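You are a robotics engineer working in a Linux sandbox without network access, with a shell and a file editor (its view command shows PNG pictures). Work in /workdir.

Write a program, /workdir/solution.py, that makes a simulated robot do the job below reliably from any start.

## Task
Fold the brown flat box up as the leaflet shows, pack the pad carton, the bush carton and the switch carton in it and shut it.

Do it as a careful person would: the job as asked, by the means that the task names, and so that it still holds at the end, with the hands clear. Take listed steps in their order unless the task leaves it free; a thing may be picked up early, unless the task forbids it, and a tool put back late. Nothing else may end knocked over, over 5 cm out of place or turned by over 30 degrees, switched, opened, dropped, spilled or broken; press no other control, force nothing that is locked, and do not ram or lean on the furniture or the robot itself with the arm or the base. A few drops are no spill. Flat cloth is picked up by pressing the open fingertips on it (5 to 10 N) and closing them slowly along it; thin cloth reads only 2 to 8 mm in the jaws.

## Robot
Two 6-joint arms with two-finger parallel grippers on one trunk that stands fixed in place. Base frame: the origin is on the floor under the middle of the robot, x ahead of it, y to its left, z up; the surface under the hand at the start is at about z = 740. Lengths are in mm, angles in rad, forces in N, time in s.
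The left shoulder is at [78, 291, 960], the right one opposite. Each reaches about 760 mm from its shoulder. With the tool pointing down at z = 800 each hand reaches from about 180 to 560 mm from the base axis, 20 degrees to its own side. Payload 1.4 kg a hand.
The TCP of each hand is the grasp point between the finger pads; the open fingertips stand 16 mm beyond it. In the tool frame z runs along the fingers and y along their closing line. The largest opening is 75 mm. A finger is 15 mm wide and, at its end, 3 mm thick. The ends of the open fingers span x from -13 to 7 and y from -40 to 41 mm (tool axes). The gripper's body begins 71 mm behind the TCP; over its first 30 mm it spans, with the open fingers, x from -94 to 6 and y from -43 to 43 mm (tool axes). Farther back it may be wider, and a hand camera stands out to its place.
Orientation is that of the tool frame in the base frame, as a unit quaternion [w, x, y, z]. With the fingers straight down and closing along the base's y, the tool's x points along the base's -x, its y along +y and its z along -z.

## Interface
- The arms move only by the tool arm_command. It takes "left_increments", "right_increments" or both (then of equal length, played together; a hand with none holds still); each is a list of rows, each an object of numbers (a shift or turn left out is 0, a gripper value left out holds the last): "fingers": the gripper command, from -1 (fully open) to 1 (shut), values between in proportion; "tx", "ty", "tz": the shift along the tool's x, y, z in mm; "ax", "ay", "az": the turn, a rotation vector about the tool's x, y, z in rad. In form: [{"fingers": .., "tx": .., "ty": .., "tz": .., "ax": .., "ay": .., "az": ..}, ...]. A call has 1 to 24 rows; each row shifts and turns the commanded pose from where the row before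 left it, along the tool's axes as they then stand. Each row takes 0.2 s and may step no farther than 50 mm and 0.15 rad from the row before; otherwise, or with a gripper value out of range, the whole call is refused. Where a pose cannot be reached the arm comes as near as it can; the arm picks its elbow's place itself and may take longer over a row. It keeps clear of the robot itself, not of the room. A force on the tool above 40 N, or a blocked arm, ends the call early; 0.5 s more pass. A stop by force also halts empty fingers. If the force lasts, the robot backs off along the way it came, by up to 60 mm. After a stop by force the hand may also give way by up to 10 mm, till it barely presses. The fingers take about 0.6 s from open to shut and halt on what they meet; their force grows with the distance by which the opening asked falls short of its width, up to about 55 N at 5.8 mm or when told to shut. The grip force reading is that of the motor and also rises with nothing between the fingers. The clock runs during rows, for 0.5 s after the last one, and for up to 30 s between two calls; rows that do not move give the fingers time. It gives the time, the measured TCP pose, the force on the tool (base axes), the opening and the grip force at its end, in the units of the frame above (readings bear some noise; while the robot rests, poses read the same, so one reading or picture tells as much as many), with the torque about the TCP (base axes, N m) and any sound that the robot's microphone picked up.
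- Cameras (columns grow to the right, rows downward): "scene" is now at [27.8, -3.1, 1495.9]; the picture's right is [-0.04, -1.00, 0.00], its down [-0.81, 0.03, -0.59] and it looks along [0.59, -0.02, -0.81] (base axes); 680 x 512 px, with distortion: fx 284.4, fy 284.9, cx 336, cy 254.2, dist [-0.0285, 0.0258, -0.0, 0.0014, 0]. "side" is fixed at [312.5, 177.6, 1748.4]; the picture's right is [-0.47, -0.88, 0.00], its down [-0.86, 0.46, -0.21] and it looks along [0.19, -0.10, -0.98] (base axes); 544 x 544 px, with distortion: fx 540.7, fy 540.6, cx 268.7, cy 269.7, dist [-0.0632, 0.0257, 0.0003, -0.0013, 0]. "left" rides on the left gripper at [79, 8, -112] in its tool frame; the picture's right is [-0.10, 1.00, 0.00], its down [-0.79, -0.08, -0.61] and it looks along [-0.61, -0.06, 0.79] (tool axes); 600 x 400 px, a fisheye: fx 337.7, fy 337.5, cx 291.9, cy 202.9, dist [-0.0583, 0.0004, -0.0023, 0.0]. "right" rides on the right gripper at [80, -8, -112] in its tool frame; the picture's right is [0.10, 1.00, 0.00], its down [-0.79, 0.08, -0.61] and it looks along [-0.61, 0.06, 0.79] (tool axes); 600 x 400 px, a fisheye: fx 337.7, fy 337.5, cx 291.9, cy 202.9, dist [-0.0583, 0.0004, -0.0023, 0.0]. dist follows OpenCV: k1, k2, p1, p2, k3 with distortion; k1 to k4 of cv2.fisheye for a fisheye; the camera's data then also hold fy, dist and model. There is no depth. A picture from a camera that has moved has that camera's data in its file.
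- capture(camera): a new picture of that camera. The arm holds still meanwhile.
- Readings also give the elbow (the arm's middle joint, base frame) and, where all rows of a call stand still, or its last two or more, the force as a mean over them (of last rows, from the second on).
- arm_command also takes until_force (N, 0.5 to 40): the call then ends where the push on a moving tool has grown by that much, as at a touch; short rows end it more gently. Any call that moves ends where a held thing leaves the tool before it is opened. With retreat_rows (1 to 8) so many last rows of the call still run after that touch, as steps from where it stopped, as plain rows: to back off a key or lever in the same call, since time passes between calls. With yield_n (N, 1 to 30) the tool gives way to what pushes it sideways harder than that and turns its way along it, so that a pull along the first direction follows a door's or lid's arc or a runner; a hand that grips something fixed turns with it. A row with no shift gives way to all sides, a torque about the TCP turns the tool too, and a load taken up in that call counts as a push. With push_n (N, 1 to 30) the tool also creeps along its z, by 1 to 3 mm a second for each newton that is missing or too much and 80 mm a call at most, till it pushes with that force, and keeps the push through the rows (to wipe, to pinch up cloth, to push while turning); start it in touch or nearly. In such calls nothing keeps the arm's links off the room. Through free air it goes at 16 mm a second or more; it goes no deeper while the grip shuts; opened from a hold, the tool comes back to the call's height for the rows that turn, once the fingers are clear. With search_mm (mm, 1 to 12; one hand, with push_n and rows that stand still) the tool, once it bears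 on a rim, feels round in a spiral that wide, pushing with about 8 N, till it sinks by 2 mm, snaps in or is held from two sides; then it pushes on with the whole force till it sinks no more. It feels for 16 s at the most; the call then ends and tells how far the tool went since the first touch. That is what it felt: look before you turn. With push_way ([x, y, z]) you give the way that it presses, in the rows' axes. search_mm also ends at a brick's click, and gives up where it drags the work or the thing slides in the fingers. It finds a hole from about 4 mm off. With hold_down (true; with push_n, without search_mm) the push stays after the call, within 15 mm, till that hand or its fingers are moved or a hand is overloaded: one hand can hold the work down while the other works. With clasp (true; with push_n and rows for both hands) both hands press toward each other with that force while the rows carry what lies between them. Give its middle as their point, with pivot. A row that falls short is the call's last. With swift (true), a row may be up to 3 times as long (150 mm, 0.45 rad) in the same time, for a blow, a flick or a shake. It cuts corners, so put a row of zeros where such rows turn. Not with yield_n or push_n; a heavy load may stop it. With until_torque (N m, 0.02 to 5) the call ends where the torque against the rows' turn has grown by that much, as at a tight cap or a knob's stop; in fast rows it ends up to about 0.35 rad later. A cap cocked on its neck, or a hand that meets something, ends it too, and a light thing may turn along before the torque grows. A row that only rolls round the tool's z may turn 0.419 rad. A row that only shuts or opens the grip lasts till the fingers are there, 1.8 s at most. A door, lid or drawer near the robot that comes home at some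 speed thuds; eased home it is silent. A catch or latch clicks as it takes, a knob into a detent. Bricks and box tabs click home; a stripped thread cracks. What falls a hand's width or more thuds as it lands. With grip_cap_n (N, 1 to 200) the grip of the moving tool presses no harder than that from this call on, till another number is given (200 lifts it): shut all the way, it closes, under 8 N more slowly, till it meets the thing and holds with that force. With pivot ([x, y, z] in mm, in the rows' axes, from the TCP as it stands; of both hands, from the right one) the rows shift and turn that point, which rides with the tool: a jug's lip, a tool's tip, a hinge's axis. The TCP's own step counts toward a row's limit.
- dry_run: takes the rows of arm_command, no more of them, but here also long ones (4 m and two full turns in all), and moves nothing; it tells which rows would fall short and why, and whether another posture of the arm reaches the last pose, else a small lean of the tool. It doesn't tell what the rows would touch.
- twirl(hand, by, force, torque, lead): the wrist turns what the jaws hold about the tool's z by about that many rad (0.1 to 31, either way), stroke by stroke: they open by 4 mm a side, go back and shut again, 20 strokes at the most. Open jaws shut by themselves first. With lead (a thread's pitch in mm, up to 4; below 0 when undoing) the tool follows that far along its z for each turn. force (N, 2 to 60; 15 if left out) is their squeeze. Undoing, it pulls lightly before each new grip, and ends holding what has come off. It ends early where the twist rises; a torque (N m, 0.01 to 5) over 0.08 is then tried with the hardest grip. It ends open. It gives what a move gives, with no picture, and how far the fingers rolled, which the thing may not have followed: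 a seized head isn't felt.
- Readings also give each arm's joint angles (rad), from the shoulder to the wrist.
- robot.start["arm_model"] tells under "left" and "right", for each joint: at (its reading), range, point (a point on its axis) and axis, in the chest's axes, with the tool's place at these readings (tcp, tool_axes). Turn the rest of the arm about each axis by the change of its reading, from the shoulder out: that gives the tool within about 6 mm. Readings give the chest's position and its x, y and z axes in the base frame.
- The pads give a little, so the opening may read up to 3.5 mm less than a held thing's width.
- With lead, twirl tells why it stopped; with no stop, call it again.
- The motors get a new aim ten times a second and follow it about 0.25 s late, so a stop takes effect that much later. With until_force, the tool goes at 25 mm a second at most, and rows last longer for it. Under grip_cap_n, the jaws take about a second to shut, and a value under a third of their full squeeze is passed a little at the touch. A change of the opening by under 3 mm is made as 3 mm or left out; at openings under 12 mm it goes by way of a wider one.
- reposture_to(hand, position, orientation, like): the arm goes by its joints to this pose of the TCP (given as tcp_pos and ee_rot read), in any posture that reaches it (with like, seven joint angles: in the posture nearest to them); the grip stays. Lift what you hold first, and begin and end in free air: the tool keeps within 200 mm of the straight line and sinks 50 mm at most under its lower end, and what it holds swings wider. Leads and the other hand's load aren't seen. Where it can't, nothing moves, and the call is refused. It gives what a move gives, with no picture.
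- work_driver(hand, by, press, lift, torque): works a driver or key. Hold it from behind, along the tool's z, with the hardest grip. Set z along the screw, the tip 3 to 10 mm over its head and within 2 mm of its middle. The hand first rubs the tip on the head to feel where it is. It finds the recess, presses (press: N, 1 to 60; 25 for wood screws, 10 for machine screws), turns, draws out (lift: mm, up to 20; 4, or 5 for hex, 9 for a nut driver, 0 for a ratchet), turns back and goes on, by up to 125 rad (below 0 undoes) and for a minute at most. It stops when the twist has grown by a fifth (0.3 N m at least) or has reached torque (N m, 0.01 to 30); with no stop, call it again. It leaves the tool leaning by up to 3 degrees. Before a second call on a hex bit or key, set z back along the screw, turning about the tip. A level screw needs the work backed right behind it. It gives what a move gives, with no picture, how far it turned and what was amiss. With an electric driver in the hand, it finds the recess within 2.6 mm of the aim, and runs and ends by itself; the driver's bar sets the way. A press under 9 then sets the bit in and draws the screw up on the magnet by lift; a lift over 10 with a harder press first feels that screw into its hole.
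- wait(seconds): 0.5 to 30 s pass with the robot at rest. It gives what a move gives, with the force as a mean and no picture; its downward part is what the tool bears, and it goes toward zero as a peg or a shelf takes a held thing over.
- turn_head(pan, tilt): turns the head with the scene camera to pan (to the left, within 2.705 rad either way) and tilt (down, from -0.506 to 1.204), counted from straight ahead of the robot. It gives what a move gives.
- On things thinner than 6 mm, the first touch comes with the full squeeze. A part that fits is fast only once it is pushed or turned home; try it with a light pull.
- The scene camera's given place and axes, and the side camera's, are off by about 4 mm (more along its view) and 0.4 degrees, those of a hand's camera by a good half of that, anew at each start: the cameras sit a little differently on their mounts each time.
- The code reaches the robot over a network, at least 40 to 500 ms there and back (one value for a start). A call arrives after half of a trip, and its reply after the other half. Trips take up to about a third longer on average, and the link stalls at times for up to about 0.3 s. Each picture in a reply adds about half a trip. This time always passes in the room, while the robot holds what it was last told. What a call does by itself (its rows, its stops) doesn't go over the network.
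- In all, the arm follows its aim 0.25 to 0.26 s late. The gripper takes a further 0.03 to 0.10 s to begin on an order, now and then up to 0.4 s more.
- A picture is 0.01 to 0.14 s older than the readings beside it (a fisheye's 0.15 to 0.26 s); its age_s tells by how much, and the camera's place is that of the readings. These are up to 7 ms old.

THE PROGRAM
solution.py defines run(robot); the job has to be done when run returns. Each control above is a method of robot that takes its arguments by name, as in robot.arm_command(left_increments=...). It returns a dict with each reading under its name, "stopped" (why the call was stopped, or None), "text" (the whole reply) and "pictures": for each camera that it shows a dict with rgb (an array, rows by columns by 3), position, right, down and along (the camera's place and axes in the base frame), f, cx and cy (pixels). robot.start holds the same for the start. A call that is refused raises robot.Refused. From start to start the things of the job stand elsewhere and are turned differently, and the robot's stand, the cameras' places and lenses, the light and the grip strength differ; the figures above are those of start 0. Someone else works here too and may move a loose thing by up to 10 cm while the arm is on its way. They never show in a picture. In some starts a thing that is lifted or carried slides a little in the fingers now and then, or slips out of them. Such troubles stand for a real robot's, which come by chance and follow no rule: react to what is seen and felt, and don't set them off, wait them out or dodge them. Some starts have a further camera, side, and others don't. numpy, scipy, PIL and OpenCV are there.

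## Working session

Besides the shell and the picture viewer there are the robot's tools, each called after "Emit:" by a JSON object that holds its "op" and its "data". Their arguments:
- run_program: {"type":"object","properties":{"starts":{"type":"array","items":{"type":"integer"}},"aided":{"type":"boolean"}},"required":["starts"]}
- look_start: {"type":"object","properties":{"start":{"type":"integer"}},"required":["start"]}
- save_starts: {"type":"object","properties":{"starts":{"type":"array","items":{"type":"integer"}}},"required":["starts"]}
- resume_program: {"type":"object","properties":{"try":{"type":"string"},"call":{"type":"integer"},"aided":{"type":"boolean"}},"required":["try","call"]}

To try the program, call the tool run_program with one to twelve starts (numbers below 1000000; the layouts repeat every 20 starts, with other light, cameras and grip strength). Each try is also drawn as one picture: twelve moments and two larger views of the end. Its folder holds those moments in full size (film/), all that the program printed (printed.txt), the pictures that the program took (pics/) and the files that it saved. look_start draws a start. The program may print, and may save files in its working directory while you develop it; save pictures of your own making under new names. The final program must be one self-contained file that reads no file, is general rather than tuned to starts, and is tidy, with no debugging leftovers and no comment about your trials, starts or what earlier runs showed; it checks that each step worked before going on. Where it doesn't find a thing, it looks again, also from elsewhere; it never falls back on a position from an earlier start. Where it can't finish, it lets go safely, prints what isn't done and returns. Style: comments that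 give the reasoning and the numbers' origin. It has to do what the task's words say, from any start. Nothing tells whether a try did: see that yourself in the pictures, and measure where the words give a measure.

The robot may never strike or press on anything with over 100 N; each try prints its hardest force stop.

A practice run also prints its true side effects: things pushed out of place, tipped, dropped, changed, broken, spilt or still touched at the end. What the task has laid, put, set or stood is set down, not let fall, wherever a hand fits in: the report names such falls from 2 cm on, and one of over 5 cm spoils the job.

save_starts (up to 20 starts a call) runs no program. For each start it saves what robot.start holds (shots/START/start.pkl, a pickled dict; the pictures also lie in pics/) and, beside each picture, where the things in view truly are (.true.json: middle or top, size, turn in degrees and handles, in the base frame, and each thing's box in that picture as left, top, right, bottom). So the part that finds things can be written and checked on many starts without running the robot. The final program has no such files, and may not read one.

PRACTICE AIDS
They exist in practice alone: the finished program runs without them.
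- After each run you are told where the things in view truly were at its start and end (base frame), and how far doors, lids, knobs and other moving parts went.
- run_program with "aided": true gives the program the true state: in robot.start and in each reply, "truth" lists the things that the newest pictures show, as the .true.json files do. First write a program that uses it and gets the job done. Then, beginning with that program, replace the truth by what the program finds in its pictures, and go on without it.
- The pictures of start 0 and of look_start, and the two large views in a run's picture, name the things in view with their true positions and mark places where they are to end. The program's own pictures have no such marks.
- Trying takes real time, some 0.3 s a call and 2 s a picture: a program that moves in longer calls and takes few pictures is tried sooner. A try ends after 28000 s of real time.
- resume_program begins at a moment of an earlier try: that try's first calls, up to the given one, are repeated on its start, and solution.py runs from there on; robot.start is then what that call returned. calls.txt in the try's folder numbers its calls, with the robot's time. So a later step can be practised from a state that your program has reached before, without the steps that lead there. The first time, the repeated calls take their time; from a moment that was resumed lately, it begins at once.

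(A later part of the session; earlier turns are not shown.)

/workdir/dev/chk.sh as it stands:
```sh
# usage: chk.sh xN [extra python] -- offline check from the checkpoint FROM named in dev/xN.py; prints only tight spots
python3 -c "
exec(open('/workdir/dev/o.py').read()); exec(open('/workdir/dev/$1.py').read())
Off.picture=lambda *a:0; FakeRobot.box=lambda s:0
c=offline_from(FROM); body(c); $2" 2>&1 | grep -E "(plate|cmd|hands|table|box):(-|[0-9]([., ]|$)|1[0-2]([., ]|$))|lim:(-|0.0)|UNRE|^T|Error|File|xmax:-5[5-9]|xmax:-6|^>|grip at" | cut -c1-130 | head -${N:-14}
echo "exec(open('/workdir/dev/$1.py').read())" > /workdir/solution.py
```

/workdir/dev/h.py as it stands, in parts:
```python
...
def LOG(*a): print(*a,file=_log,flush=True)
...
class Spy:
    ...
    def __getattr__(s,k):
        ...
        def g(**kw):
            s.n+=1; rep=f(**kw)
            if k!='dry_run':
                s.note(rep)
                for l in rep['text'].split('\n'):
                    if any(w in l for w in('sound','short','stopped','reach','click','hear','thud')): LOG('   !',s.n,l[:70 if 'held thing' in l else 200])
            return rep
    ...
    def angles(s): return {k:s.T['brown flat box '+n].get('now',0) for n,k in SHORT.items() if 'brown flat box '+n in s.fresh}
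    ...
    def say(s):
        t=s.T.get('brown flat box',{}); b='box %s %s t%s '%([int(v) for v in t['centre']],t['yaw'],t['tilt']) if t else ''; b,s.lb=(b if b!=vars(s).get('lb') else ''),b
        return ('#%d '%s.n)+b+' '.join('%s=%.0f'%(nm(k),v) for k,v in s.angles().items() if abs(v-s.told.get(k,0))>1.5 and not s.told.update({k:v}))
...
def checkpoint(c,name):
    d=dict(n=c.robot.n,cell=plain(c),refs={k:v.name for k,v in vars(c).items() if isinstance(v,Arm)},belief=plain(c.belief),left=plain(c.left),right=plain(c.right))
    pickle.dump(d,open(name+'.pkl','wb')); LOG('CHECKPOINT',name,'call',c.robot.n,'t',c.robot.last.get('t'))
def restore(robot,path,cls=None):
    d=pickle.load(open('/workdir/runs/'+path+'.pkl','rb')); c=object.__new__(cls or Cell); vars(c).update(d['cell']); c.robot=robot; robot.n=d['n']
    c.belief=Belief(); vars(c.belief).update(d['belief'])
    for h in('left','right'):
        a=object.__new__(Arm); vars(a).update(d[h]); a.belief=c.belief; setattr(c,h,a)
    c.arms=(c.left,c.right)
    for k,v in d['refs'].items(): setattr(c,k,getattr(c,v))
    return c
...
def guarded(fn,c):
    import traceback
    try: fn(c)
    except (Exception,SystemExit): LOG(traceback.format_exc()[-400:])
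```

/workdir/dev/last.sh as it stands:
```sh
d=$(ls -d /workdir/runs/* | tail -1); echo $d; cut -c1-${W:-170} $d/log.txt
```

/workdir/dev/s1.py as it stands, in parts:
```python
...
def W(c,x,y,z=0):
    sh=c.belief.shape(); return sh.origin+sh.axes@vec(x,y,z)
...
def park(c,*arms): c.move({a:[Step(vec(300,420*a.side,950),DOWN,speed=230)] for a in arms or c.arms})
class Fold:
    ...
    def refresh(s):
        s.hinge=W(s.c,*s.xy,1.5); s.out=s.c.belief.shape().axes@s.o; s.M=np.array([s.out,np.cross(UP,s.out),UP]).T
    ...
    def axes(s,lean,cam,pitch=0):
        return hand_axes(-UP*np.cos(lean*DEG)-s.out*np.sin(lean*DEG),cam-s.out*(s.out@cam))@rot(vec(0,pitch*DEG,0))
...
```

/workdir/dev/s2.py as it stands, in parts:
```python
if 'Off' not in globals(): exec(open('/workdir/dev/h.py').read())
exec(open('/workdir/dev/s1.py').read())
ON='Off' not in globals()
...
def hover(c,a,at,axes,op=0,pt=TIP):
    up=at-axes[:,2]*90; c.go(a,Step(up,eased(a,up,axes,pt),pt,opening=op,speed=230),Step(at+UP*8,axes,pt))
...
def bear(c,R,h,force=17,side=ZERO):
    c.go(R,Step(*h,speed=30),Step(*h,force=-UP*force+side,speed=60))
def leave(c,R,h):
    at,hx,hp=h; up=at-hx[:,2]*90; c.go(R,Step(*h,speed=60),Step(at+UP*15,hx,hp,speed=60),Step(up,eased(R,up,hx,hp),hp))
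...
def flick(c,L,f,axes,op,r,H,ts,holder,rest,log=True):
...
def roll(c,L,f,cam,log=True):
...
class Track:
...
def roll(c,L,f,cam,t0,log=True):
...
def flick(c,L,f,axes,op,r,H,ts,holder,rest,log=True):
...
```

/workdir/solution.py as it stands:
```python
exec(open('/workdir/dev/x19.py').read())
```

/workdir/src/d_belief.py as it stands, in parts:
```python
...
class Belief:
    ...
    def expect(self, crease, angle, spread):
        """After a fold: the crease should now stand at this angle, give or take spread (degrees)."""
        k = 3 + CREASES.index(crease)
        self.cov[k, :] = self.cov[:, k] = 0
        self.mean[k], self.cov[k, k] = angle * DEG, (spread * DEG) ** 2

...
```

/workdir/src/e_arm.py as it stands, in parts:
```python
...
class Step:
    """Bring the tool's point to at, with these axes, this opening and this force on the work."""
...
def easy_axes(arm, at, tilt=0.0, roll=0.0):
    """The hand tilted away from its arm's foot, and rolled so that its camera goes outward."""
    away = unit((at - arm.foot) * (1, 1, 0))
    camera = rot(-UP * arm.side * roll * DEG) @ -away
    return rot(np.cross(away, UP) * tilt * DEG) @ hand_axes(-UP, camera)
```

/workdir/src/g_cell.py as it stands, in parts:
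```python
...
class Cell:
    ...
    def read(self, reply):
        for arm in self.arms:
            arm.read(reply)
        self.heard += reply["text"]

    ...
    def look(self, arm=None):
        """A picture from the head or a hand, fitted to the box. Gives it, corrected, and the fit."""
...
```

Emit:
{"op": "resume_program", "data": {"try": "061_start13", "call": 125, "aided": true}}

```text
start 13: the program ran to its end; ended at 342 s after 54 calls; force stops 0; side effects: none; picture: runs/064_start13/film.png
truly, at the start (base frame, mm): brown flat box middle [374.0, 34.0, 741.0], turned 172.0 degrees; pad carton middle [377.0, 341.0, 748.0], turned -11.0 degrees; brown flat box inside top [374.0, 32.0, 743.0], turned 172.0 degrees; bush carton middle [601.0, -307.0, 750.0], turned 54.0 degrees; switch carton middle [410.0, -372.0, 751.0], turned -56.0 degrees; brown flat box lid flap middle [335.0, -240.0, 741.0], turned to 0.0 degrees (shut 90.0, open 0.0); brown flat box lid middle [348.0, -153.0, 741.0], turned to -0.0 degrees (shut 90.0, open 0.0); brown flat box right side middle [248.0, 52.0, 741.0], turned to 0.0 degrees (shut 90.0, open 0.0); brown flat box right lid wing middle [232.0, -140.0, 741.0], turned to 0.0 degrees (shut 90.0, open 0.0); brown flat box right front ear middle [262.0, 148.0, 741.0], turned to -0.0 degrees (shut 90.0, open 0.0); brown flat box left lid wing middle [462.0, -173.0, 741.0], turned to 0.0 degrees (shut 90.0, open 0.0); brown flat box right back ear middle [235.0, -44.0, 741.0], turned to 0.0 degrees (shut 90.0, open 0.0); brown flat box back wall middle [360.0, -62.0, 741.0], turned to -0.0 degrees (shut 90.0, open 0.0); brown flat box front wall middle [388.0, 130.0, 741.0], turned to -0.0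 degrees (shut 90.0, open 0.0); brown flat box wall top middle [392.0, 159.0, 741.0], turned to -0.0 degrees (shut 90.0, open 0.0); brown flat box inner wall middle [396.0, 187.0, 741.0], turned to -0.0 degrees (shut 90.0, open 0.0)
truly, at the end (base frame, mm): brown flat box middle [369.0, 2.0, 742.0], turned 180.0 degrees; pad carton middle [377.0, 341.0, 748.0], turned -11.0 degrees; brown flat box inside top [369.0, 1.0, 743.0], turned 180.0 degrees; bush carton middle [601.0, -307.0, 750.0], turned 54.0 degrees; switch carton middle [410.0, -372.0, 751.0], turned -56.0 degrees; brown flat box lid flap middle [368.0, -274.0, 742.0], turned to 0.1 degrees (shut 90.0, open 0.0); brown flat box right lid wing middle [252.0, -190.0, 742.0], turned to 0.2 degrees (shut 90.0, open 0.0); brown flat box lid middle [368.0, -187.0, 742.0], turned to -0.0 degrees (shut 90.0, open 0.0); brown flat box inner wall middle [370.0, 157.0, 742.0], turned to 0.6 degrees (shut 90.0, open 0.0); brown flat box wall top middle [369.0, 128.0, 742.0], turned to 0.1 degrees (shut 90.0, open 0.0); brown flat box left lid wing middle [485.0, -190.0, 742.0], turned to 0.2 degrees (shut 90.0, open 0.0); brown flat box front wall middle [369.0, 100.0, 742.0], turned to -1.1 degrees (shut 90.0, open 0.0); brown flat box right front ear middle [297.0, 75.0, 768.0], turned to 81.3 degrees (shut 90.0, open 0.0); brown flat box back wall middle [369.0, -95.0, 741.0], turned to 0.3 degrees (shut 90.0, open 0.0); brown flat box right back ear middle [295.0, -70.0, 767.0], turned to 81.5 degrees (shut 90.0, open 0.0); brown flat box left front ear middle [441.0, 76.0, 767.0], turned to 79.5 degrees (shut 90.0, open 0.0)
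truly, parts that move: brown flat box lid flap turns from 90 (shut) to 0 (open) degrees: 0 at the start, -0.1 to 0.1 on the way, 0.1 at the end; brown flat box lid turns from 90 (shut) to 0 (open) degrees: -0 at the start, -0.1 to 5.5 on the way, -0 at the end; brown flat box right side turns from 90 (shut) to 0 (open) degrees: 0 at the start, 0 to 93.1 on the way, 89.8 at the end; brown flat box right lid wing turns from 90 (shut) to 0 (open) degrees: 0 at the start, 0 to 0.2 on the way, 0.2 at the end; brown flat box right front ear turns from 90 (shut) to 0 (open) degrees: -0 at the start, -32.7 to 157.9 on the way, 81.3 at the end; brown flat box left lid wing turns from 90 (shut) to 0 (open) degrees: 0 at the start, 0 to 0.2 on the way, 0.2 at the end; brown flat box right back ear turns from 90 (shut) to 0 (open) degrees: 0 at the start, -32.7 to 156.9 on the way, 81.5 at the end; brown flat box back wall turns from 90 (shut) to 0 (open) degrees: -0 at the start, -7.4 to 0.7 on the way, 0.3 at the end
```

```bash
cd /workdir && W=130 sh dev/last.sh
```

```text
/workdir/runs/064_start13
#126 box [387, 30, 742] 180.0 t0 e++=-33 e+-=-33 e--=-44
(222, 369) belief [386.   32.  179.9] s+=89 e++=-32 e+-=-33 s-=89 e-+=-44 e--=-44
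   drag [-3.5 -1.7 -0. ] [-6.9 -3.  -0. ]
   drag [-3.  -0.6 -0. ] [-5.  -1.1 -0. ]
   drag [-3.3 -0.4 -0. ] [-5.2 -1.2 -0. ]
   drag [-3.   0.3 -0. ] [-4.8 -0.9 -0. ]
(99, 238) (135, 261) belief [371.1   4.4 180.1] s+=92 e++=-33 e+-=-32 s-=90 e-+=-44 e--=-44 #136 box [373, 2, 742] 180.0 t0 s+=92 
  ear ('ear', 1, -1) from -32.2729684765426 grip at 14 -1 0
   down [-0.4 -1.  -0.4] op 72.0 F [ 1.1 -1.6  0.2] #140 
   at [ 4.8 -7.2 -2.1] op 15.7 F [ 1.  -2.9 -0.4] #141 e+-=-6
   grip [ 2.5 -0.1 -0.4] op 2.0 F [-0.1 -0.5 -0.9] #142 box [370, 3, 742] -180.0 t0 s+=90 e+-=14
   half [ 0.2  1.5 -1.3] op 2.0 F [ 1.2 -1.4 -1.1] #143 e+-=89
   top [-2.5  1.9 -2.5] op 2.0 F [-2.6  1.5  0.2] #144 e+-=158
   back [ 1.1  1.9 -2.1] op 30.0 F [ 0.5 -0.1 -1.3] #145 e+-=81
(90, 190) belief [369.1   6.7 180.3] s+=92 e++=-33 e+-=83 s-=90 e-+=-44 e--=-45 #146 
  ear ('ear', -1, -1) from -44.894121025643656 grip at -44.894121025643656 1 0
   down [-1.5 -0.5  0.5] op 40.0 F [-0.2  0.   1.4] #148 
   at [-0.2  1.  -2.1] op 16.0 F [0.8 0.9 0.5] #149 
   grip [-1.5 -0.1 -1.6] op 2.2 F [1.3 1.5 2.6] #150 box [370, 3, 742] -180.0 t1 s-=92
   half [-1.4 -0.6 -1.2] op 2.2 F [-1.9 -3.5 -1.3] #152 box [370, 3, 743] -180.0 t0 s-=86 e--=89
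   top [-1.3  2.4 -2.7] op 2.2 F [-3.1 -2.4 -0.7] #153 box [370, 2, 744] -180.0 t2 front=2 back=-7 lid=6 s-=88 e-+=-44 e--=153
   back [ 0.9  0.7 -2.8] op 30.2 F [ 0.4  1.2 -0.5] #154 box [370, 3, 742] -180.0 t0 back=-0 lid=0 s-=86 e--=80
(85, 195) belief [370.5   6.8 179.9] s+=92 e++=-32 e+-=83 s-=88 e-+=-44 e--=83 #155 
  ear ('ear', 1, 1) from -32.48655594969736 grip at 14 -1 0
   down [-0.4  1.   0. ] op 70.0 F [ 0.  -1.3  0.6] #160 front=0
   at [ 4.4 -5.1 -0.8] op 16.2 F [ 0.5 -2.2 -0.2] #161 s+=92 e++=-2
   grip [ 2.4 -1.1 -0.5] op 2.0 F [ 2.7 -1.9  1.1] #162 box [369, 2, 742] 180.0 t0 s+=89 e++=13
   half [ 1.9 -0.5  0.8] op 2.0 F [-0.1  0.5 -0.1] #163 box [369, 2, 742] 180.0 t1 e++=89
   top [ 1.5 -0.2  2.2] op 2.0 F [ 2.  -0.7  2.2] #164 box [369, 2, 743] 180.0 t1 e++=157
   back [ 1.3  0.6 -1.1] op 30.2 F [-1.  -0.2 -1.3] #165 box [369, 2, 742] 180.0 t0 e++=82
(118, 240) belief [367.5   3.6 180.6] s+=92 e++=83 e+-=83 s-=88 e-+=-44 e--=82 #166 
  ear ('ear', -1, 1) from -44.07987085250781 grip at -42 1 0
   down [-3.3 -5.   4.5] op 41.2 F [-0.7 -0.7  0.5] #168 
   at [-3.3 -4.2  3.9] op 16.2 F [-0.7 -0.5  0. ] #169 
   grip [-2.  -2.3  3.7] op 2.2 F [-1.9 -1.7  1.2] #170 box [369, 2, 742] 180.0 t1 front=-2
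   half [-1.2 -1.   3. ] op 2.0 F [-2.6 -2.2  0.9] #172 box [369, 2, 742] 180.0 t0 front=-0 s-=92 e-+=90
   top [-1.3  0.2  5.5] op 2.0 F [ 0.2 -3.3  3.1] #173 box [369, 2, 742] 180.0 t1 s-=90 e-+=157
   back [-0.5 -2.6 -1.6] op 30.0 F [-2.8 -4.5  0.6] #174 box [369, 2, 742] 180.0 t0 s-=92 e-+=86
(72, 178) belief [367.5   4.3 180.4] s+=92 e++=83 e+-=83 s-=88 e-+=83 e--=82 #175 
CHECKPOINT ears call 179 t None
#179 
```

```bash
cd /workdir && cat > dev/x20.py <<'E'
exec(open('/workdir/dev/s2.py').read())
def body(c):
    L,R=c.arms
    cam=vec(-1,0,0); at=W(c,0,30,3); hx=easy_axes(R,at,22,-62); h=at,hx,TIP; hover(c,R,at,hx)
    f=Fold(c,0,-71.5,(0,-1),.3)
    flick(c,L,f,f.axes(6,cam),40,105.5,4,(6,14,24,32,40,48,55),lambda:bear(c,R,h,16),20,log=True); f.refresh()
    if ON: checkpoint(c,'ff'); LOG(c.robot.say())
    if ON and c.robot.angles()['front']<12: return
    roll(c,L,f,cam,18); leave(c,R,h)
    for k in('front','top','inner'): c.belief.expect(k,90,2)
    if ON: park(c); c.look(); checkpoint(c,'front'); LOG(c.robot.say())
FROM='064_start13/ears'
def run(robot):
    c=restore(Spy(robot),FROM); guarded(body,c)
E
sh dev/chk.sh x20
```

```text
   3 bear lead:-84,r plate:32.8,cam,plate box:9.6,mid+,e-+
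   29 leave hands:44.1,body,body cmd:42 box:9.6,mid+,e-+
```

Emit:
{"op": "resume_program", "data": {"try": "064_start13", "call": 179, "aided": true}}

```text
start 13: the program ran to its end; ended at 392 s after 43 calls; force stops 0; side effects: none; picture: runs/065_start13/film.png
truly, at the start (base frame, mm): brown flat box middle [374.0, 34.0, 741.0], turned 172.0 degrees; pad carton middle [377.0, 341.0, 748.0], turned -11.0 degrees; brown flat box inside top [374.0, 32.0, 743.0], turned 172.0 degrees; bush carton middle [601.0, -307.0, 750.0], turned 54.0 degrees; switch carton middle [410.0, -372.0, 751.0], turned -56.0 degrees; brown flat box lid flap middle [335.0, -240.0, 741.0], turned to 0.0 degrees (shut 90.0, open 0.0); brown flat box lid middle [348.0, -153.0, 741.0], turned to -0.0 degrees (shut 90.0, open 0.0); brown flat box right side middle [248.0, 52.0, 741.0], turned to 0.0 degrees (shut 90.0, open 0.0); brown flat box right lid wing middle [232.0, -140.0, 741.0], turned to 0.0 degrees (shut 90.0, open 0.0); brown flat box right front ear middle [262.0, 148.0, 741.0], turned to -0.0 degrees (shut 90.0, open 0.0); brown flat box left lid wing middle [462.0, -173.0, 741.0], turned to 0.0 degrees (shut 90.0, open 0.0); brown flat box right back ear middle [235.0, -44.0, 741.0], turned to 0.0 degrees (shut 90.0, open 0.0); brown flat box back wall middle [360.0, -62.0, 741.0], turned to -0.0 degrees (shut 90.0, open 0.0); brown flat box front wall middle [388.0, 130.0, 741.0], turned to -0.0 degrees (shut 90.0, open 0.0); brown flat box wall top middle [392.0, 159.0, 741.0], turned to -0.0 degrees (shut 90.0, open 0.0); brown flat box inner wall middle [396.0, 187.0, 741.0], turned to -0.0 degrees (shut 90.0, open 0.0)
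truly, at the end (base frame, mm): brown flat box middle [369.0, 2.0, 741.0], turned 180.0 degrees; pad carton middle [377.0, 341.0, 748.0], turned -11.0 degrees; brown flat box inside top [369.0, 1.0, 743.0], turned 180.0 degrees; bush carton middle [601.0, -307.0, 750.0], turned 54.0 degrees; switch carton middle [410.0, -372.0, 751.0], turned -56.0 degrees; brown flat box lid flap middle [368.0, -275.0, 742.0], turned to 0.1 degrees (shut 90.0, open 0.0); brown flat box right lid wing middle [252.0, -190.0, 742.0], turned to 0.2 degrees (shut 90.0, open 0.0); brown flat box lid middle [368.0, -187.0, 742.0], turned to -0.1 degrees (shut 90.0, open 0.0); brown flat box wall top middle [370.0, 105.0, 784.0], turned to 55.2 degrees (shut 90.0, open 0.0); brown flat box left lid wing middle [485.0, -190.0, 742.0], turned to 0.2 degrees (shut 90.0, open 0.0); brown flat box inner wall middle [369.0, 86.0, 805.0], turned to 30.5 degrees (shut 90.0, open 0.0); brown flat box front wall middle [369.0, 90.0, 761.0], turned to 50.7 degrees (shut 90.0, open 0.0); brown flat box right front ear middle [298.0, 72.0, 766.0], turned to 88.3 degrees (shut 90.0, open 0.0); brown flat box back wall middle [369.0, -95.0, 742.0], turned to 0.1 degrees (shut 90.0, open 0.0); brown flat box right back ear middle [296.0, -70.0, 766.0], turned to 81.5 degrees (shut 90.0, open 0.0); brown flat box left front ear middle [441.0, 71.0, 766.0], turned to 88.4 degrees (shut 90.0, open 0.0)
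truly, parts that move: brown flat box lid flap turns from 90 (shut) to 0 (open) degrees: 0 at the start, -0.1 to 0.1 on the way, 0.1 at the end; brown flat box lid turns from 90 (shut) to 0 (open) degrees: -0 at the start, -0.1 to 5.5 on the way, -0.1 at the end; brown flat box right side turns from 90 (shut) to 0 (open) degrees: 0 at the start, 0 to 93.1 on the way, 91.3 at the end; brown flat box right lid wing turns from 90 (shut) to 0 (open) degrees: 0 at the start, 0 to 0.2 on the way, 0.2 at the end; brown flat box right front ear turns from 90 (shut) to 0 (open) degrees: -0 at the start, -32.7 to 157.9 on the way, 88.3 at the end; brown flat box left lid wing turns from 90 (shut) to 0 (open) degrees: 0 at the start, 0 to 0.2 on the way, 0.2 at the end; brown flat box right back ear turns from 90 (shut) to 0 (open) degrees: 0 at the start, -32.7 to 156.9 on the way, 81.5 at the end; brown flat box back wall turns from 90 (shut) to 0 (open) degrees: -0 at the start, -7.4 to 0.7 on the way, 0.1 at the end
```

```bash
cd /workdir && W=150 sh dev/last.sh
```

```text
/workdir/runs/065_start13
   touch z -0.0 lag 2.0 F [-1.4  0.3  6.1] -> -0.2
   H [103.7   0.4  -0.7] F [ 4.3  2.1 -0.4] #185 box [369, 2, 741] 180.0 t0 s+=90 s-=92 e++=82 e+-=81 e-+=82 e--=80
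   t 6 is 5 r 104 x [0. 1. 0.] err [ 1.7  2.2 -0.5] F [ 3. -2.  1.] #186 front=4
   t 14 is 14 r 104 x [ 0.   1.9 -0. ] err [ 1.7 -0.4 -0.6] F [ 3. -3. -1.] #187 front=9 top=6 inner=5
   t 24 is 24 r 103 x [ 0.   1.7 -0.1] err [ 2.4  0.9 -0.6] F [ 4. -3.  1.] #188 front=14 top=10 inner=8 s-=90
   t 32 is 32 r 103 x [ 0.   2.  -0.1] err [ 2.3 -0.7 -0.7] F [ 3. -3. -3.] #189 front=21 top=11 inner=10
   t 40 is 41 r 103 x [ 0.   1.8 -0.1] err [ 2.8 -1.2 -1.2] F [ 4. -3.  1.] #190 front=30 s-=88 e--=81
   t 48 is 49 r 102 x [ 0.   1.6 -0.2] err [ 3.4 -1.2 -1.3] F [ 3. -2.  0.] #191 front=38 s+=88 e+-=83
   t 55 is 56 r 102 x [ 0.   1.4 -0.2] err [ 3.5 -1.4 -1.4] F [ 5. -3.  3.] #192 front=46 s-=86 e--=83
   down [106.7   5.1  34.5] F [-1.8 -2.6  0. ] #193 front=18 top=1 inner=1 e+-=81 e--=80
CHECKPOINT ff call 193 t 359.7
#193 
   [69. 61.] lag [-3.2 -3.7  3.6] x [0. 0.] op 3.9 F [ 3. -1.] #195 front=40 top=6 inner=5
   [69. 61.] lag [-2.6 -3.5  3.3] x [-0.2  0.6] op 3.9 F [ 3. -1.] #196 
   [ 0. 84.] lag [ 4.1 -2.6 -2.4] x [-0.4  1.2] op 3.9 F [ 1. -0.] #197 front=90 s+=85 s-=84 e+-=90 e--=90
   [ 0. 84.] lag [ 4.3 -2.3 -2.6] x [0.1 0.9] op 3.9 F [2. 1.] #198 
   [-10.  84.] lag [ 4.8 -1.3 -2.7] x [0.5 0.6] op 43.7 F [2. 4.] #199 top=14 inner=12 e+-=94 e--=93
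   [-10.  84.] lag [ 4.4 -1.2 -2.7] x [1.  0.4] op 44.0 F [2. 4.] #200 
   [-20.  75.] lag [ 0.7 -0.5 -7.2] x [1.5 0.2] op 44.0 F [4. 5.] #201 top=22 inner=13
   [-20.  75.] lag [ 2.9  0.5 -4.6] x [ 1.1 -1.2] op 44.0 F [3. 5.] #202 top=28
   [-24.  63.] lag [2.7 3.1 1.1] x [ 1.2 -1.9] op 40.3 F [0. 6.] #203 top=59 e--=95
   [-23.  52.] lag [2.8 3.4 4.6] x [0. 0.] op 34.4 F [-0.  7.] #204 front=87 top=96 s+=90 s-=90 e+-=90 e--=90
   [-23.  52.] lag [1.2 3.1 4.9] x [0.7 1.3] op 34.7 F [-1.  6.] #205 
   [-23.  52.] lag [0.9 3.5 5. ] x [1.3 2.5] op 34.7 F [-1.  6.] #206 
   [-20.  61.] lag [0.6 4.  5.9] x [0. 0.] op 31.6 F [0. 3.] #207 front=83 top=87 inner=6
   [-20.  61.] lag [-1.1  4.   2.3] x [0.5 1.4] op 31.6 F [-1.  2.] #208 top=81
   [-22.  52.] lag [-3.   3.6  0.2] x [0. 0.] op 31.9 F [1. 9.] #209 front=78 top=96 inner=8
   [-22.  52.] lag [-2.9  3.6  0.2] x [-0.4 -0.1] op 31.9 F [3. 9.] #210 
   [-27.  44.] lag [-7.5  3.3 -6.9] x [-0.8 -0.2] op 34.7 F [ 5. 13.] #211 inner=9
   [-27.  44.] lag [-7.3  3.3 -6.9] x [-2.3 -2.1] op 34.7 F [ 5. 16.] #212 
   [-27.  34.] lag [ -6.5   3.1 -16.4] x [-3.8 -4. ] op 31.4 F [ 9. 18.] #213 top=93 inner=13
   [-27.  34.] lag [ -1.7   2.9 -13.6] x [-5.5 -7.8] op 31.6 F [ 7. 25.] #214 front=86 inner=16 s+=92 s-=92 e+-=97 e--=97
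   [-22.  26.] lag [  1.    3.6 -19. ] x [0. 0.] op 27.4 F [ 5. 13.] #215 inner=19
   [-15.  21.] lag [  0.8   3.8 -19.3] x [0. 0.] op 17.4 F [ 3. 12.] #216 front=88 top=98 inner=42 e+-=90 e--=90
   [-9. 18.] lag [  1.    4.1 -21.3] x [0. 0.] op 12.0 F [ 1. 15.] #217 top=96 inner=63
   [-19.  21.] lag [  1.7   5.4 -15.4] x [0. 0.] op 30.2 F [1. 4.] #218 top=90 inner=46
   [-19.  90.] lag [-1.8  0.1  3.3] x [0. 0.] op 30.2 F [-1. -2.] #219 front=51 top=55 inner=30
CHECKPOINT front call 222 t None
#222 
```

```bash
cd /workdir && cat >> dev/s2.py <<'E'
def roll(c,L,f,cam,t0,log=True):
    def S(u,z,lean,op,Fu=0,Fz=0,speed=100,side=-1):
        axes=f.axes(lean,cam); return Step(f.hinge+u*f.out+z*UP,axes,vec(0,side*np.sign(axes[:,1]@f.out)*op/2,15),op,Fu*f.out+Fz*UP,speed)
    def O(z,lean,op,Fu,Fz): return S(1.5,z,lean,op,Fu,Fz,60,1)
    def E(t,d,F,gap=0):
        return S(106*np.cos(t*DEG)-d*np.sin(20*DEG)+8+gap,106*np.sin(t*DEG)-d*np.cos(20*DEG),20,4,-F*np.sin(t*DEG),F*np.cos(t*DEG))
    c.go(L,S(112,80,10,40),E(t0+20,22,0,30),E(t0,22,0,10))
    T=Track(c,L,f,log)
    def go(*s,**k): T(*s,n=1,**k); T.x=T.x*(0,0,0)
    go(E(t0,22,0),E(35,22,.8),E(50,22,1.3),E(65,22,1.5),E(80,22,1.6),S(0,84,20,4,-2))
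    go(S(-10,84,20,44,-3,-1))
    go(S(-20,75,20,44,-3,-3.5))
    go(S(-28,65,20,40,-2,-4.5))
    go(O(42,20,36,-3,-5))
    go(O(39,20,38,-6,-7))
    go(O(28,14,36,-6,-8))
    go(O(23,6,25,-6,-6))
    go(O(21,0,15,-6,-5))
    st=O(20,0,10,-6,-5); st.opening=0; go(st,st,st,grip_cap_n=200)
    go(O(20,0,10,0,0)); st=S(10,21,0,30,side=1); go(st,st)
    go(S(10,90,0,30,side=1))
E
cat > dev/x21.py <<'E'
exec(open('/workdir/dev/s2.py').read())
def body(c):
    L,R=c.arms; cam=vec(-1,0,0)
    at=W(c,0,30,3); hx=easy_axes(R,at,22,-62); h=at,hx,TIP
    f=Fold(c,0,-71.5,(0,-1),.3)
    R.step=Step(*h,force=-UP*16)
    roll(c,L,f,cam,18); leave(c,R,h)
    for k in('front','top','inner'): c.belief.expect(k,90,2)
    if ON: park(c); c.look(); checkpoint(c,'front'); LOG(c.robot.say())
FROM='065_start13/ff'
def run(robot):
    c=restore(Spy(robot),FROM); guarded(body,c)
E
sh dev/chk.sh x21
```

```text
   14 leave hands:44.1,body,body cmd:40 box:9.7,mid+,e-+
```

Emit:
{"op": "resume_program", "data": {"try": "065_start13", "call": 193, "aided": true}}

```text
start 13: the program ran to its end; ended at 383 s after 17 calls; force stops 0; side effects: none; picture: runs/066_start13/film.png
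truly, at the start (base frame, mm): brown flat box middle [374.0, 34.0, 741.0], turned 172.0 degrees; pad carton middle [377.0, 341.0, 748.0], turned -11.0 degrees; brown flat box inside top [374.0, 32.0, 743.0], turned 172.0 degrees; bush carton middle [601.0, -307.0, 750.0], turned 54.0 degrees; switch carton middle [410.0, -372.0, 751.0], turned -56.0 degrees; brown flat box lid flap middle [335.0, -240.0, 741.0], turned to 0.0 degrees (shut 90.0, open 0.0); brown flat box lid middle [348.0, -153.0, 741.0], turned to -0.0 degrees (shut 90.0, open 0.0); brown flat box right side middle [248.0, 52.0, 741.0], turned to 0.0 degrees (shut 90.0, open 0.0); brown flat box right lid wing middle [232.0, -140.0, 741.0], turned to 0.0 degrees (shut 90.0, open 0.0); brown flat box right front ear middle [262.0, 148.0, 741.0], turned to -0.0 degrees (shut 90.0, open 0.0); brown flat box left lid wing middle [462.0, -173.0, 741.0], turned to 0.0 degrees (shut 90.0, open 0.0); brown flat box right back ear middle [235.0, -44.0, 741.0], turned to 0.0 degrees (shut 90.0, open 0.0); brown flat box back wall middle [360.0, -62.0, 741.0], turned to -0.0 degrees (shut 90.0, open 0.0); brown flat box front wall middle [388.0, 130.0, 741.0], turned to -0.0 degrees (shut 90.0, open 0.0); brown flat box wall top middle [392.0, 159.0, 741.0], turned to -0.0 degrees (shut 90.0, open 0.0); brown flat box inner wall middle [396.0, 187.0, 741.0], turned to -0.0 degrees (shut 90.0, open 0.0)
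truly, at the end (base frame, mm): brown flat box middle [369.0, 2.0, 741.0], turned 180.0 degrees; pad carton middle [377.0, 341.0, 748.0], turned -11.0 degrees; brown flat box inside top [369.0, 0.0, 743.0], turned 180.0 degrees; bush carton middle [601.0, -307.0, 750.0], turned 54.0 degrees; switch carton middle [410.0, -372.0, 751.0], turned -56.0 degrees; brown flat box lid flap middle [368.0, -275.0, 742.0], turned to 0.1 degrees (shut 90.0, open 0.0); brown flat box right lid wing middle [252.0, -190.0, 742.0], turned to 0.2 degrees (shut 90.0, open 0.0); brown flat box lid middle [368.0, -187.0, 742.0], turned to -0.1 degrees (shut 90.0, open 0.0); brown flat box wall top middle [370.0, 106.0, 785.0], turned to 34.0 degrees (shut 90.0, open 0.0); brown flat box left lid wing middle [485.0, -191.0, 742.0], turned to 0.2 degrees (shut 90.0, open 0.0); brown flat box inner wall middle [370.0, 84.0, 801.0], turned to 64.1 degrees (shut 90.0, open 0.0); brown flat box front wall middle [370.0, 90.0, 762.0], turned to 51.6 degrees (shut 90.0, open 0.0); brown flat box right front ear middle [296.0, 73.0, 768.0], turned to 85.7 degrees (shut 90.0, open 0.0); brown flat box back wall middle [369.0, -95.0, 742.0], turned to 0.1 degrees (shut 90.0, open 0.0); brown flat box right back ear middle [295.0, -70.0, 768.0], turned to 81.5 degrees (shut 90.0, open 0.0); brown flat box left front ear middle [443.0, 72.0, 768.0], turned to 85.7 degrees (shut 90.0, open 0.0)
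truly, parts that move: brown flat box lid flap turns from 90 (shut) to 0 (open) degrees: 0 at the start, 0 to 0.1 on the way, 0.1 at the end; brown flat box lid turns from 90 (shut) to 0 (open) degrees: -0 at the start, -0.1 to -0 on the way, -0.1 at the end; brown flat box right side turns from 90 (shut) to 0 (open) degrees: 0 at the start, 0 to 89.8 on the way, 88 at the end; brown flat box right lid wing turns from 90 (shut) to 0 (open) degrees: 0 at the start, 0 to 0.2 on the way, 0.2 at the end; brown flat box right front ear turns from 90 (shut) to 0 (open) degrees: -0 at the start, -0 to 98.8 on the way, 85.7 at the end; brown flat box left lid wing turns from 90 (shut) to 0 (open) degrees: 0 at the start, 0 to 0.2 on the way, 0.2 at the end; brown flat box right back ear turns from 90 (shut) to 0 (open) degrees: 0 at the start, 0 to 81.5 on the way, 81.5 at the end; brown flat box back wall turns from 90 (shut) to 0 (open) degrees: -0 at the start, -0 to 0.3 on the way, 0.1 at the end
```

```bash
cd /workdir && W=190 sh dev/last.sh
```

```text
/workdir/runs/066_start13
   [ 0. 84.] lag [ 0.8 -3.5  0.2] x [0. 0.] op 3.9 F [ 3. -1.] #195 box [369, 2, 741] 180.0 t0 front=88 top=7 inner=6 s+=85 s-=84 e++=82 e+-=89 e-+=82 e--=89
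   [-10.  84.] lag [ 1.8 -3.1 -0.1] x [0. 0.] op 44.0 F [2. 3.] #196 front=91 top=12 inner=10 e+-=93 e--=92
   [-20.  75.] lag [ 2.6 -2.8 -3.2] x [0. 0.] op 44.0 F [3. 6.] #197 top=28 inner=13 e+-=96 e--=94
   [-28.  65.] lag [ 2.9 -2.5 -2.1] x [0. 0.] op 40.0 F [2. 5.] #198 top=52
   [ 2. 42.] lag [ 2.2 -2.7 -3.6] x [0. 0.] op 35.8 F [6. 7.] #199 top=66 inner=15 e+-=99 e--=99
   [ 2. 39.] lag [ 2.2 -2.9 -4. ] x [0. 0.] op 38.9 F [6. 7.] #200 inner=20
   [ 2. 28.] lag [  2.3  -3.  -14.2] x [0. 0.] op 36.4 F [10. 14.] #201 top=63 inner=31
   [ 2. 23.] lag [  1.8  -2.9 -18.2] x [0. 0.] op 26.0 F [ 9. 14.] #202 top=56 inner=62 s-=86 e+-=95 e--=95
   [ 2. 21.] lag [  1.8  -2.5 -20. ] x [0. 0.] op 16.8 F [ 9. 14.] #203 top=61 inner=83 s+=87 e+-=93 e--=93
   [ 2. 20.] lag [  0.2  -2.3 -20.8] x [0. 0.] op 8.1 F [ 5. 18.] #204 inner=119 s-=88 e+-=90 e--=90
   [ 2. 20.] lag [ -0.    2.  -12.5] x [0. 0.] op 10.1 F [0. 8.] #205 top=57 inner=118
   [10. 21.] lag [ 3.8  2.1 -9. ] x [0. 0.] op 30.2 F [2. 3.] #206 front=87 top=49 inner=96
   [10. 90.] lag [-1.6  1.6  3.2] x [0. 0.] op 30.2 F [-1. -1.] #207 front=52 top=34 inner=64 e+-=86 e--=86
CHECKPOINT front call 210 t None
#210 
```

```bash
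cd /workdir && python3 - <<'E'
s=open('dev/s2.py').read()
s=s.replace("""    go(S(-28,65,20,40,-2,-4.5))
    go(O(42,20,36,-3,-5))
    go(O(39,20,38,-6,-7))
""","""    go(S(-23,63,20,40,-1,-6))
    go(S(-21,51,20,28,0,-10))
    go(O(41,20,25,-4,-10))
    go(O(38,20,38,-5,-7))
    go(O(33,17,37,-5,-7))
""")
open('dev/s2.py','w').write(s)
E
```

```text
(no output)
```

Emit:
{"op": "resume_program", "data": {"try": "065_start13", "call": 193, "aided": true}}

```text
start 13: the program ran to its end; ended at 385 s after 19 calls; force stops 0; side effects: none; picture: runs/067_start13/film.png
truly, at the start (base frame, mm): brown flat box middle [374.0, 34.0, 741.0], turned 172.0 degrees; pad carton middle [377.0, 341.0, 748.0], turned -11.0 degrees; brown flat box inside top [374.0, 32.0, 743.0], turned 172.0 degrees; bush carton middle [601.0, -307.0, 750.0], turned 54.0 degrees; switch carton middle [410.0, -372.0, 751.0], turned -56.0 degrees; brown flat box lid flap middle [335.0, -240.0, 741.0], turned to 0.0 degrees (shut 90.0, open 0.0); brown flat box lid middle [348.0, -153.0, 741.0], turned to -0.0 degrees (shut 90.0, open 0.0); brown flat box right side middle [248.0, 52.0, 741.0], turned to 0.0 degrees (shut 90.0, open 0.0); brown flat box right lid wing middle [232.0, -140.0, 741.0], turned to 0.0 degrees (shut 90.0, open 0.0); brown flat box right front ear middle [262.0, 148.0, 741.0], turned to -0.0 degrees (shut 90.0, open 0.0); brown flat box left lid wing middle [462.0, -173.0, 741.0], turned to 0.0 degrees (shut 90.0, open 0.0); brown flat box right back ear middle [235.0, -44.0, 741.0], turned to 0.0 degrees (shut 90.0, open 0.0); brown flat box back wall middle [360.0, -62.0, 741.0], turned to -0.0 degrees (shut 90.0, open 0.0); brown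 flat box front wall middle [388.0, 130.0, 741.0], turned to -0.0 degrees (shut 90.0, open 0.0); brown flat box wall top middle [392.0, 159.0, 741.0], turned to -0.0 degrees (shut 90.0, open 0.0); brown flat box inner wall middle [396.0, 187.0, 741.0], turned to -0.0 degrees (shut 90.0, open 0.0)
truly, at the end (base frame, mm): brown flat box middle [369.0, 2.0, 741.0], turned 180.0 degrees; pad carton middle [377.0, 341.0, 748.0], turned -11.0 degrees; brown flat box inside top [369.0, 0.0, 743.0], turned 180.0 degrees; bush carton middle [601.0, -307.0, 750.0], turned 54.0 degrees; switch carton middle [410.0, -372.0, 751.0], turned -56.0 degrees; brown flat box lid flap middle [368.0, -275.0, 742.0], turned to 0.1 degrees (shut 90.0, open 0.0); brown flat box right lid wing middle [252.0, -190.0, 742.0], turned to 0.2 degrees (shut 90.0, open 0.0); brown flat box lid middle [368.0, -187.0, 742.0], turned to -0.0 degrees (shut 90.0, open 0.0); brown flat box wall top middle [369.0, 104.0, 785.0], turned to 50.9 degrees (shut 90.0, open 0.0); brown flat box left lid wing middle [485.0, -191.0, 742.0], turned to 0.2 degrees (shut 90.0, open 0.0); brown flat box inner wall middle [369.0, 86.0, 806.0], turned to 32.6 degrees (shut 90.0, open 0.0); brown flat box front wall middle [369.0, 89.0, 762.0], turned to 51.6 degrees (shut 90.0, open 0.0); brown flat box right front ear middle [297.0, 72.0, 767.0], turned to 87.5 degrees (shut 90.0, open 0.0); brown flat box back wall middle [369.0, -95.0, 742.0], turned to 0.0 degrees (shut 90.0, open 0.0); brown flat box right back ear middle [296.0, -70.0, 767.0], turned to 81.5 degrees (shut 90.0, open 0.0); brown flat box left front ear middle [441.0, 71.0, 767.0], turned to 87.6 degrees (shut 90.0, open 0.0)
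truly, parts that move: brown flat box lid flap turns from 90 (shut) to 0 (open) degrees: 0 at the start, 0 to 0.1 on the way, 0.1 at the end; brown flat box lid turns from 90 (shut) to 0 (open) degrees: -0 at the start, -0.1 to -0 on the way, -0 at the end; brown flat box right side turns from 90 (shut) to 0 (open) degrees: 0 at the start, 0 to 90.3 on the way, 90.3 at the end; brown flat box right lid wing turns from 90 (shut) to 0 (open) degrees: 0 at the start, 0 to 0.2 on the way, 0.2 at the end; brown flat box right front ear turns from 90 (shut) to 0 (open) degrees: -0 at the start, -0 to 97.8 on the way, 87.5 at the end; brown flat box left lid wing turns from 90 (shut) to 0 (open) degrees: 0 at the start, 0 to 0.2 on the way, 0.2 at the end; brown flat box right back ear turns from 90 (shut) to 0 (open) degrees: 0 at the start, 0 to 81.5 on the way, 81.5 at the end; brown flat box back wall turns from 90 (shut) to 0 (open) degrees: -0 at the start, -0 to 0.1 on the way, 0 at the end
```

```bash
cd /workdir && W=190 sh dev/last.sh
```

```text
/workdir/runs/067_start13
   [ 0. 84.] lag [ 1.8 -3.  -0.8] x [0. 0.] op 3.9 F [ 3. -0.] #195 box [369, 2, 741] 180.0 t0 front=88 top=7 inner=6 s+=85 s-=84 e++=82 e+-=89 e-+=82 e--=89
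   [-10.  84.] lag [ 2.6 -2.6 -0.9] x [0. 0.] op 44.0 F [2. 3.] #196 front=91 top=13 inner=11 e+-=93 e--=92
   [-20.  75.] lag [ 4.  -2.5 -3.4] x [0. 0.] op 44.0 F [3. 5.] #197 top=30 inner=14
   [-23.  63.] lag [ 3.9 -1.8 -3.7] x [0. 0.] op 40.3 F [-0.  7.] #198 top=51 e--=94
   [-21.  51.] lag [  3.9  -1.5 -10.5] x [0. 0.] op 28.6 F [ 2. 18.] #199 front=86 top=66 inner=12 e+-=90 e--=91
   [ 2. 41.] lag [  4.2  -1.7 -10.2] x [0. 0.] op 25.8 F [ 6. 16.] #200 front=91 top=64 inner=8 s-=86 e+-=97 e--=97
   [ 2. 38.] lag [ 2.8 -1.7 -7.1] x [0. 0.] op 38.4 F [ 6. 10.] #201 top=68 inner=12
   [ 2. 33.] lag [  2.4  -2.  -10. ] x [0. 0.] op 38.4 F [ 8. 12.] #202 top=72 inner=15 s+=86
   [ 2. 28.] lag [  2.1  -2.1 -13.7] x [0. 0.] op 36.1 F [10. 16.] #203 top=75 inner=18
   [ 2. 23.] lag [  2.2  -2.1 -18.3] x [0. 0.] op 26.3 F [10. 16.] #204 top=73 inner=42 s-=88
   [ 2. 21.] lag [  2.   -1.7 -19.8] x [0. 0.] op 17.1 F [ 9. 14.] #205 top=90 inner=48 s+=89 e+-=93 e--=93
   [ 2. 20.] lag [  1.8  -1.3 -20.7] x [0. 0.] op 11.8 F [ 5. 18.] #206 top=94 inner=65 s-=90 e+-=90 e--=90
   [ 2. 20.] lag [  0.6   0.9 -20.4] x [0. 0.] op 12.3 F [-0. 12.] #207 
   [10. 21.] lag [  2.5   0.1 -14.3] x [0. 0.] op 30.2 F [0. 4.] #208 front=87 top=88 inner=49
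   [10. 90.] lag [-1.1  0.7  3.4] x [0. 0.] op 30.2 F [-2. -1.] #209 front=52 top=51 inner=33 e+-=88 e--=88
CHECKPOINT front call 212 t None
#212 
```

```bash
cd /workdir && python3 - <<'E'
s=open('dev/s2.py').read()
a=s.rindex("    go(S(-10,84,20,44,-3,-1))"); b=s.rindex("    go(O(20,0,10,0,0))")
s=s[:a]+"""    go(S(-10,84,25,44,-3,-1),S(-20,75,30,46,-3,-3))
    go(S(-24,63,35,44,-1,-5))
    go(S(-23,52,35,38,0,-8))
    go(O(26,37,43,-3,-7))
    go(O(25,30,40,-3,-6))
    go(O(25,23,36,-4,-5))
    go(O(25,15,30,-6,-4))
    go(O(25,8,24,-7,-3))
    go(O(25,2,18,-8,-2))
    go(O(25,0,14,-8,-2))
    go(O(25,0,10,-8,-2),O(25,0,10,-8,-2))
    st=O(25,0,10,-8,-2); st.opening=0; go(st,st,st,grip_cap_n=200)
"""+s[b:]
open('dev/s2.py','w').write(s)
E
sh dev/chk.sh x21
```

```text
   17 leave hands:44.1,body,body cmd:40 box:9.7,mid+,e-+
```

Emit:
{"op": "resume_program", "data": {"try": "065_start13", "call": 193, "aided": true}}

```text
start 13: the program ran to its end; ended at 395 s after 26 calls; force stops 0; side effects: none; picture: runs/068_start13/film.png
truly, at the start (base frame, mm): brown flat box middle [374.0, 34.0, 741.0], turned 172.0 degrees; pad carton middle [377.0, 341.0, 748.0], turned -11.0 degrees; brown flat box inside top [374.0, 32.0, 743.0], turned 172.0 degrees; bush carton middle [601.0, -307.0, 750.0], turned 54.0 degrees; switch carton middle [410.0, -372.0, 751.0], turned -56.0 degrees; brown flat box lid flap middle [335.0, -240.0, 741.0], turned to 0.0 degrees (shut 90.0, open 0.0); brown flat box lid middle [348.0, -153.0, 741.0], turned to -0.0 degrees (shut 90.0, open 0.0); brown flat box right side middle [248.0, 52.0, 741.0], turned to 0.0 degrees (shut 90.0, open 0.0); brown flat box right lid wing middle [232.0, -140.0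, 741.0], turned to 0.0 degrees (shut 90.0, open 0.0); brown flat box right front ear middle [262.0, 148.0, 741.0], turned to -0.0 degrees (shut 90.0, open 0.0); brown flat box left lid wing middle [462.0, -173.0, 741.0], turned to 0.0 degrees (shut 90.0, open 0.0); brown flat box right back ear middle [235.0, -44.0, 741.0], turned to 0.0 degrees (shut 90.0, open 0.0); brown flat box back wall middle [360.0, -62.0, 741.0], turned to -0.0 degrees (shut 90.0, open 0.0); brown flat box front wall middle [388.0, 130.0, 741.0], turned to -0.0 degrees (shut 90.0, open 0.0); brown flat box wall top middle [392.0, 159.0, 741.0], turned to -0.0 degrees (shut 90.0, open 0.0); brown flat box inner wall middle [396.0, 187.0, 741.0], turned to -0.0 degrees (shut 90.0, open 0.0)
truly, at the end (base frame, mm): brown flat box middle [366.0, -2.0, 741.0], turned 180.0 degrees; pad carton middle [377.0, 341.0, 748.0], turned -11.0 degrees; brown flat box inside top [366.0, -4.0, 743.0], turned 180.0 degrees; bush carton middle [601.0, -307.0, 750.0], turned 54.0 degrees; switch carton middle [410.0, -372.0, 751.0], turned -56.0 degrees; brown flat box lid flap middle [364.0, -279.0, 742.0], turned to 0.1 degrees (shut 90.0, open 0.0); brown flat box right lid wing middle [248.0, -193.0, 742.0], turned to 0.2 degrees (shut 90.0, open 0.0); brown flat box lid middle [365.0, -191.0, 742.0], turned to 0.0 degrees (shut 90.0, open 0.0); brown flat box wall top middle [367.0, 100.0, 785.0], turned to 57.5 degrees (shut 90.0, open 0.0); brown flat box left lid wing middle [481.0, -195.0, 742.0], turned to 0.2 degrees (shut 90.0, open 0.0); brown flat box inner wall middle [366.0, 78.0, 801.0], turned to 39.4 degrees (shut 90.0, open 0.0); brown flat box front wall middle [366.0, 86.0, 762.0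], turned to 51.5 degrees (shut 90.0, open 0.0); brown flat box right front ear middle [294.0, 68.0, 767.0], turned to 87.4 degrees (shut 90.0, open 0.0); brown flat box back wall middle [365.0, -99.0, 741.0], turned to 0.0 degrees (shut 90.0, open 0.0); brown flat box right back ear middle [292.0, -74.0, 767.0], turned to 81.4 degrees (shut 90.0, open 0.0); brown flat box left back ear middle [439.0, -75.0, 767.0], turned to 81.5 degrees (shut 90.0, open 0.0)
truly, parts that move: brown flat box lid flap turns from 90 (shut) to 0 (open) degrees: 0 at the start, 0 to 0.1 on the way, 0.1 at the end; brown flat box lid turns from 90 (shut) to 0 (open) degrees: -0 at the start, -0.2 to -0 on the way, 0 at the end; brown flat box right side turns from 90 (shut) to 0 (open) degrees: 0 at the start, 0 to 90.1 on the way, 90.1 at the end; brown flat box right lid wing turns from 90 (shut) to 0 (open) degrees: 0 at the start, 0 to 0.2 on the way, 0.2 at the end; brown flat box right front ear turns from 90 (shut) to 0 (open) degrees: -0 at the start, -0 to 96.5 on the way, 87.4 at the end; brown flat box left lid wing turns from 90 (shut) to 0 (open) degrees: 0 at the start, 0 to 0.2 on the way, 0.2 at the end; brown flat box right back ear turns from 90 (shut) to 0 (open) degrees: 0 at the start, 0 to 81.5 on the way, 81.4 at the end; brown flat box back wall turns from 90 (shut) to 0 (open) degrees: -0 at the start, -0 to 0.7 on the way, 0 at the end
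```

```bash
cd /workdir && W=190 sh dev/last.sh
```

```text
/workdir/runs/068_start13
   [ 0. 84.] lag [ 0.8 -3.5  0.2] x [0. 0.] op 3.9 F [ 3. -1.] #195 box [369, 2, 741] 180.0 t0 front=88 top=7 inner=6 s+=85 s-=84 e++=82 e+-=89 e-+=82 e--=89
   [-20.  75.] lag [ 1.3 -3.5 -3.7] x [0. 0.] op 45.6 F [3. 6.] #196 front=91 top=26 inner=13 e+-=96 e--=95
   [-24.  63.] lag [ 4.6 -2.2 -5.1] x [0. 0.] op 43.4 F [-0.  7.] #197 top=50 e+-=94
   [-23.  52.] lag [ 3.4 -1.7  2.5] x [0. 0.] op 38.9 F [-1.  9.] #198 front=84 top=93 s+=90 s-=90 e+-=89 e--=89
   [ 2. 26.] lag [ 2.7 -3.1  5.9] x [0. 0.] op 42.8 F [2. 6.] #199 front=90 top=96 inner=9
   [ 2. 25.] lag [ 2.2 -2.9  3.2] x [0. 0.] op 40.3 F [4. 4.] #200 top=98 inner=12
   ! 201 stopped in row 2 (left hand): the held thing left the tool; the comman
   [ 2. 25.] lag [ 1.4 -3.3  0.5] x [0. 0.] op 34.7 F [7. 4.] #203 inner=20
   ! 204 stopped in row 2 (left hand): the held thing left the tool; the comman
   [ 2. 25.] lag [ 0.9 -3.6  0.1] x [0. 0.] op 29.7 F [9. 6.] #206 box [369, 3, 741] 180.0 t0 inner=34
   [ 2. 25.] lag [ 0.3 -3.8  0.2] x [0. 0.] op 25.2 F [11.  4.] #207 inner=46
   ! 208 stopped in row 1 (left hand): the held thing left the tool; the comman
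   [ 2. 25.] lag [ 0.4 -3.7 -0.5] x [0. 0.] op 16.8 F [12.  3.] #210 box [368, 1, 741] 179.0 t0 front=89 top=94 inner=67
   [ 2. 25.] lag [ 2.4 -3.8 -0.6] x [0. 0.] op 17.1 F [12.  3.] #211 box [368, 0, 741] 179.0 t0 
   [ 2. 25.] lag [ 4.2 -3.5 -1. ] x [0. 0.] op 16.8 F [8. 3.] #212 top=91 inner=70
   [ 2. 25.] lag [ 4.2 -3.5 -1. ] x [0. 0.] op 16.8 F [9. 3.] #213 
   [ 2. 20.] lag [ 4.8 -1.4 -5.2] x [0. 0.] op 16.5 F [2. 6.] #214 
   [10. 21.] lag [ 8.5 -1.8 -4.3] x [0. 0.] op 29.7 F [1. 2.] #215 top=88 inner=56
   [10. 90.] lag [2.3 1.4 1.7] x [0. 0.] op 29.4 F [-2. -1.] #216 front=52 top=58 inner=39 e+-=87 e--=87
CHECKPOINT front call 219 t None
#219 box [366, -2, 741] 180.0 t0 
```

```bash
cd /workdir && python3 - <<'E'
s=open('dev/s2.py').read()
a=s.rindex("    go(O(26,37,43,-3,-7))"); b=s.rindex("    go(S(10,90,0,30,side=1))")
s=s[:a]+"""    def C(lean,op,Fu,Fz,d=31):
        st=S(1.5,52.5,lean,op,Fu,Fz,60,1); st.point=st.point-vec(0,0,d); return st
    go(O(24,37,45,-3,-7),O(24,30,42,-3,-6),O(24,23,39,-4,-5))
    go(O(23,12,34,-5,-4))
    go(O(22,0,29,-6,-3))
    go(C(-8,30,-5,-1))
    go(C(-15,32,-4,0))
    go(C(-15,26,-4,0))
    go(C(-15,21,-4,0))
    go(C(-15,15,-4,0))
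    go(C(-8,12,-4,-2))
    go(C(0,9,-4,-4))
    go(C(0,13,-4,-5))
    go(C(0,16,-4,-5))
    st=S(10,21,0,30,side=1); go(st,st)
"""+s[b:]
open('dev/s2.py','w').write(s)
s=open('dev/h.py').read()
s=s.replace("if any(w in l for w in('sound','short','stopped','reach','click','hear','thud')):","if any(w in l for w in('sound','short','stopped','reach','click','hear','thud')) and 'held thing' not in l:")
open('dev/h.py','w').write(s)
E
sh dev/chk.sh x21
```

```text
   9 __call__ hands:12.5,arm,arm cmd:13 box:18.3,mid+,e--
   19 leave hands:44.1,body,body cmd:41 box:9.7,mid+,e-+
```

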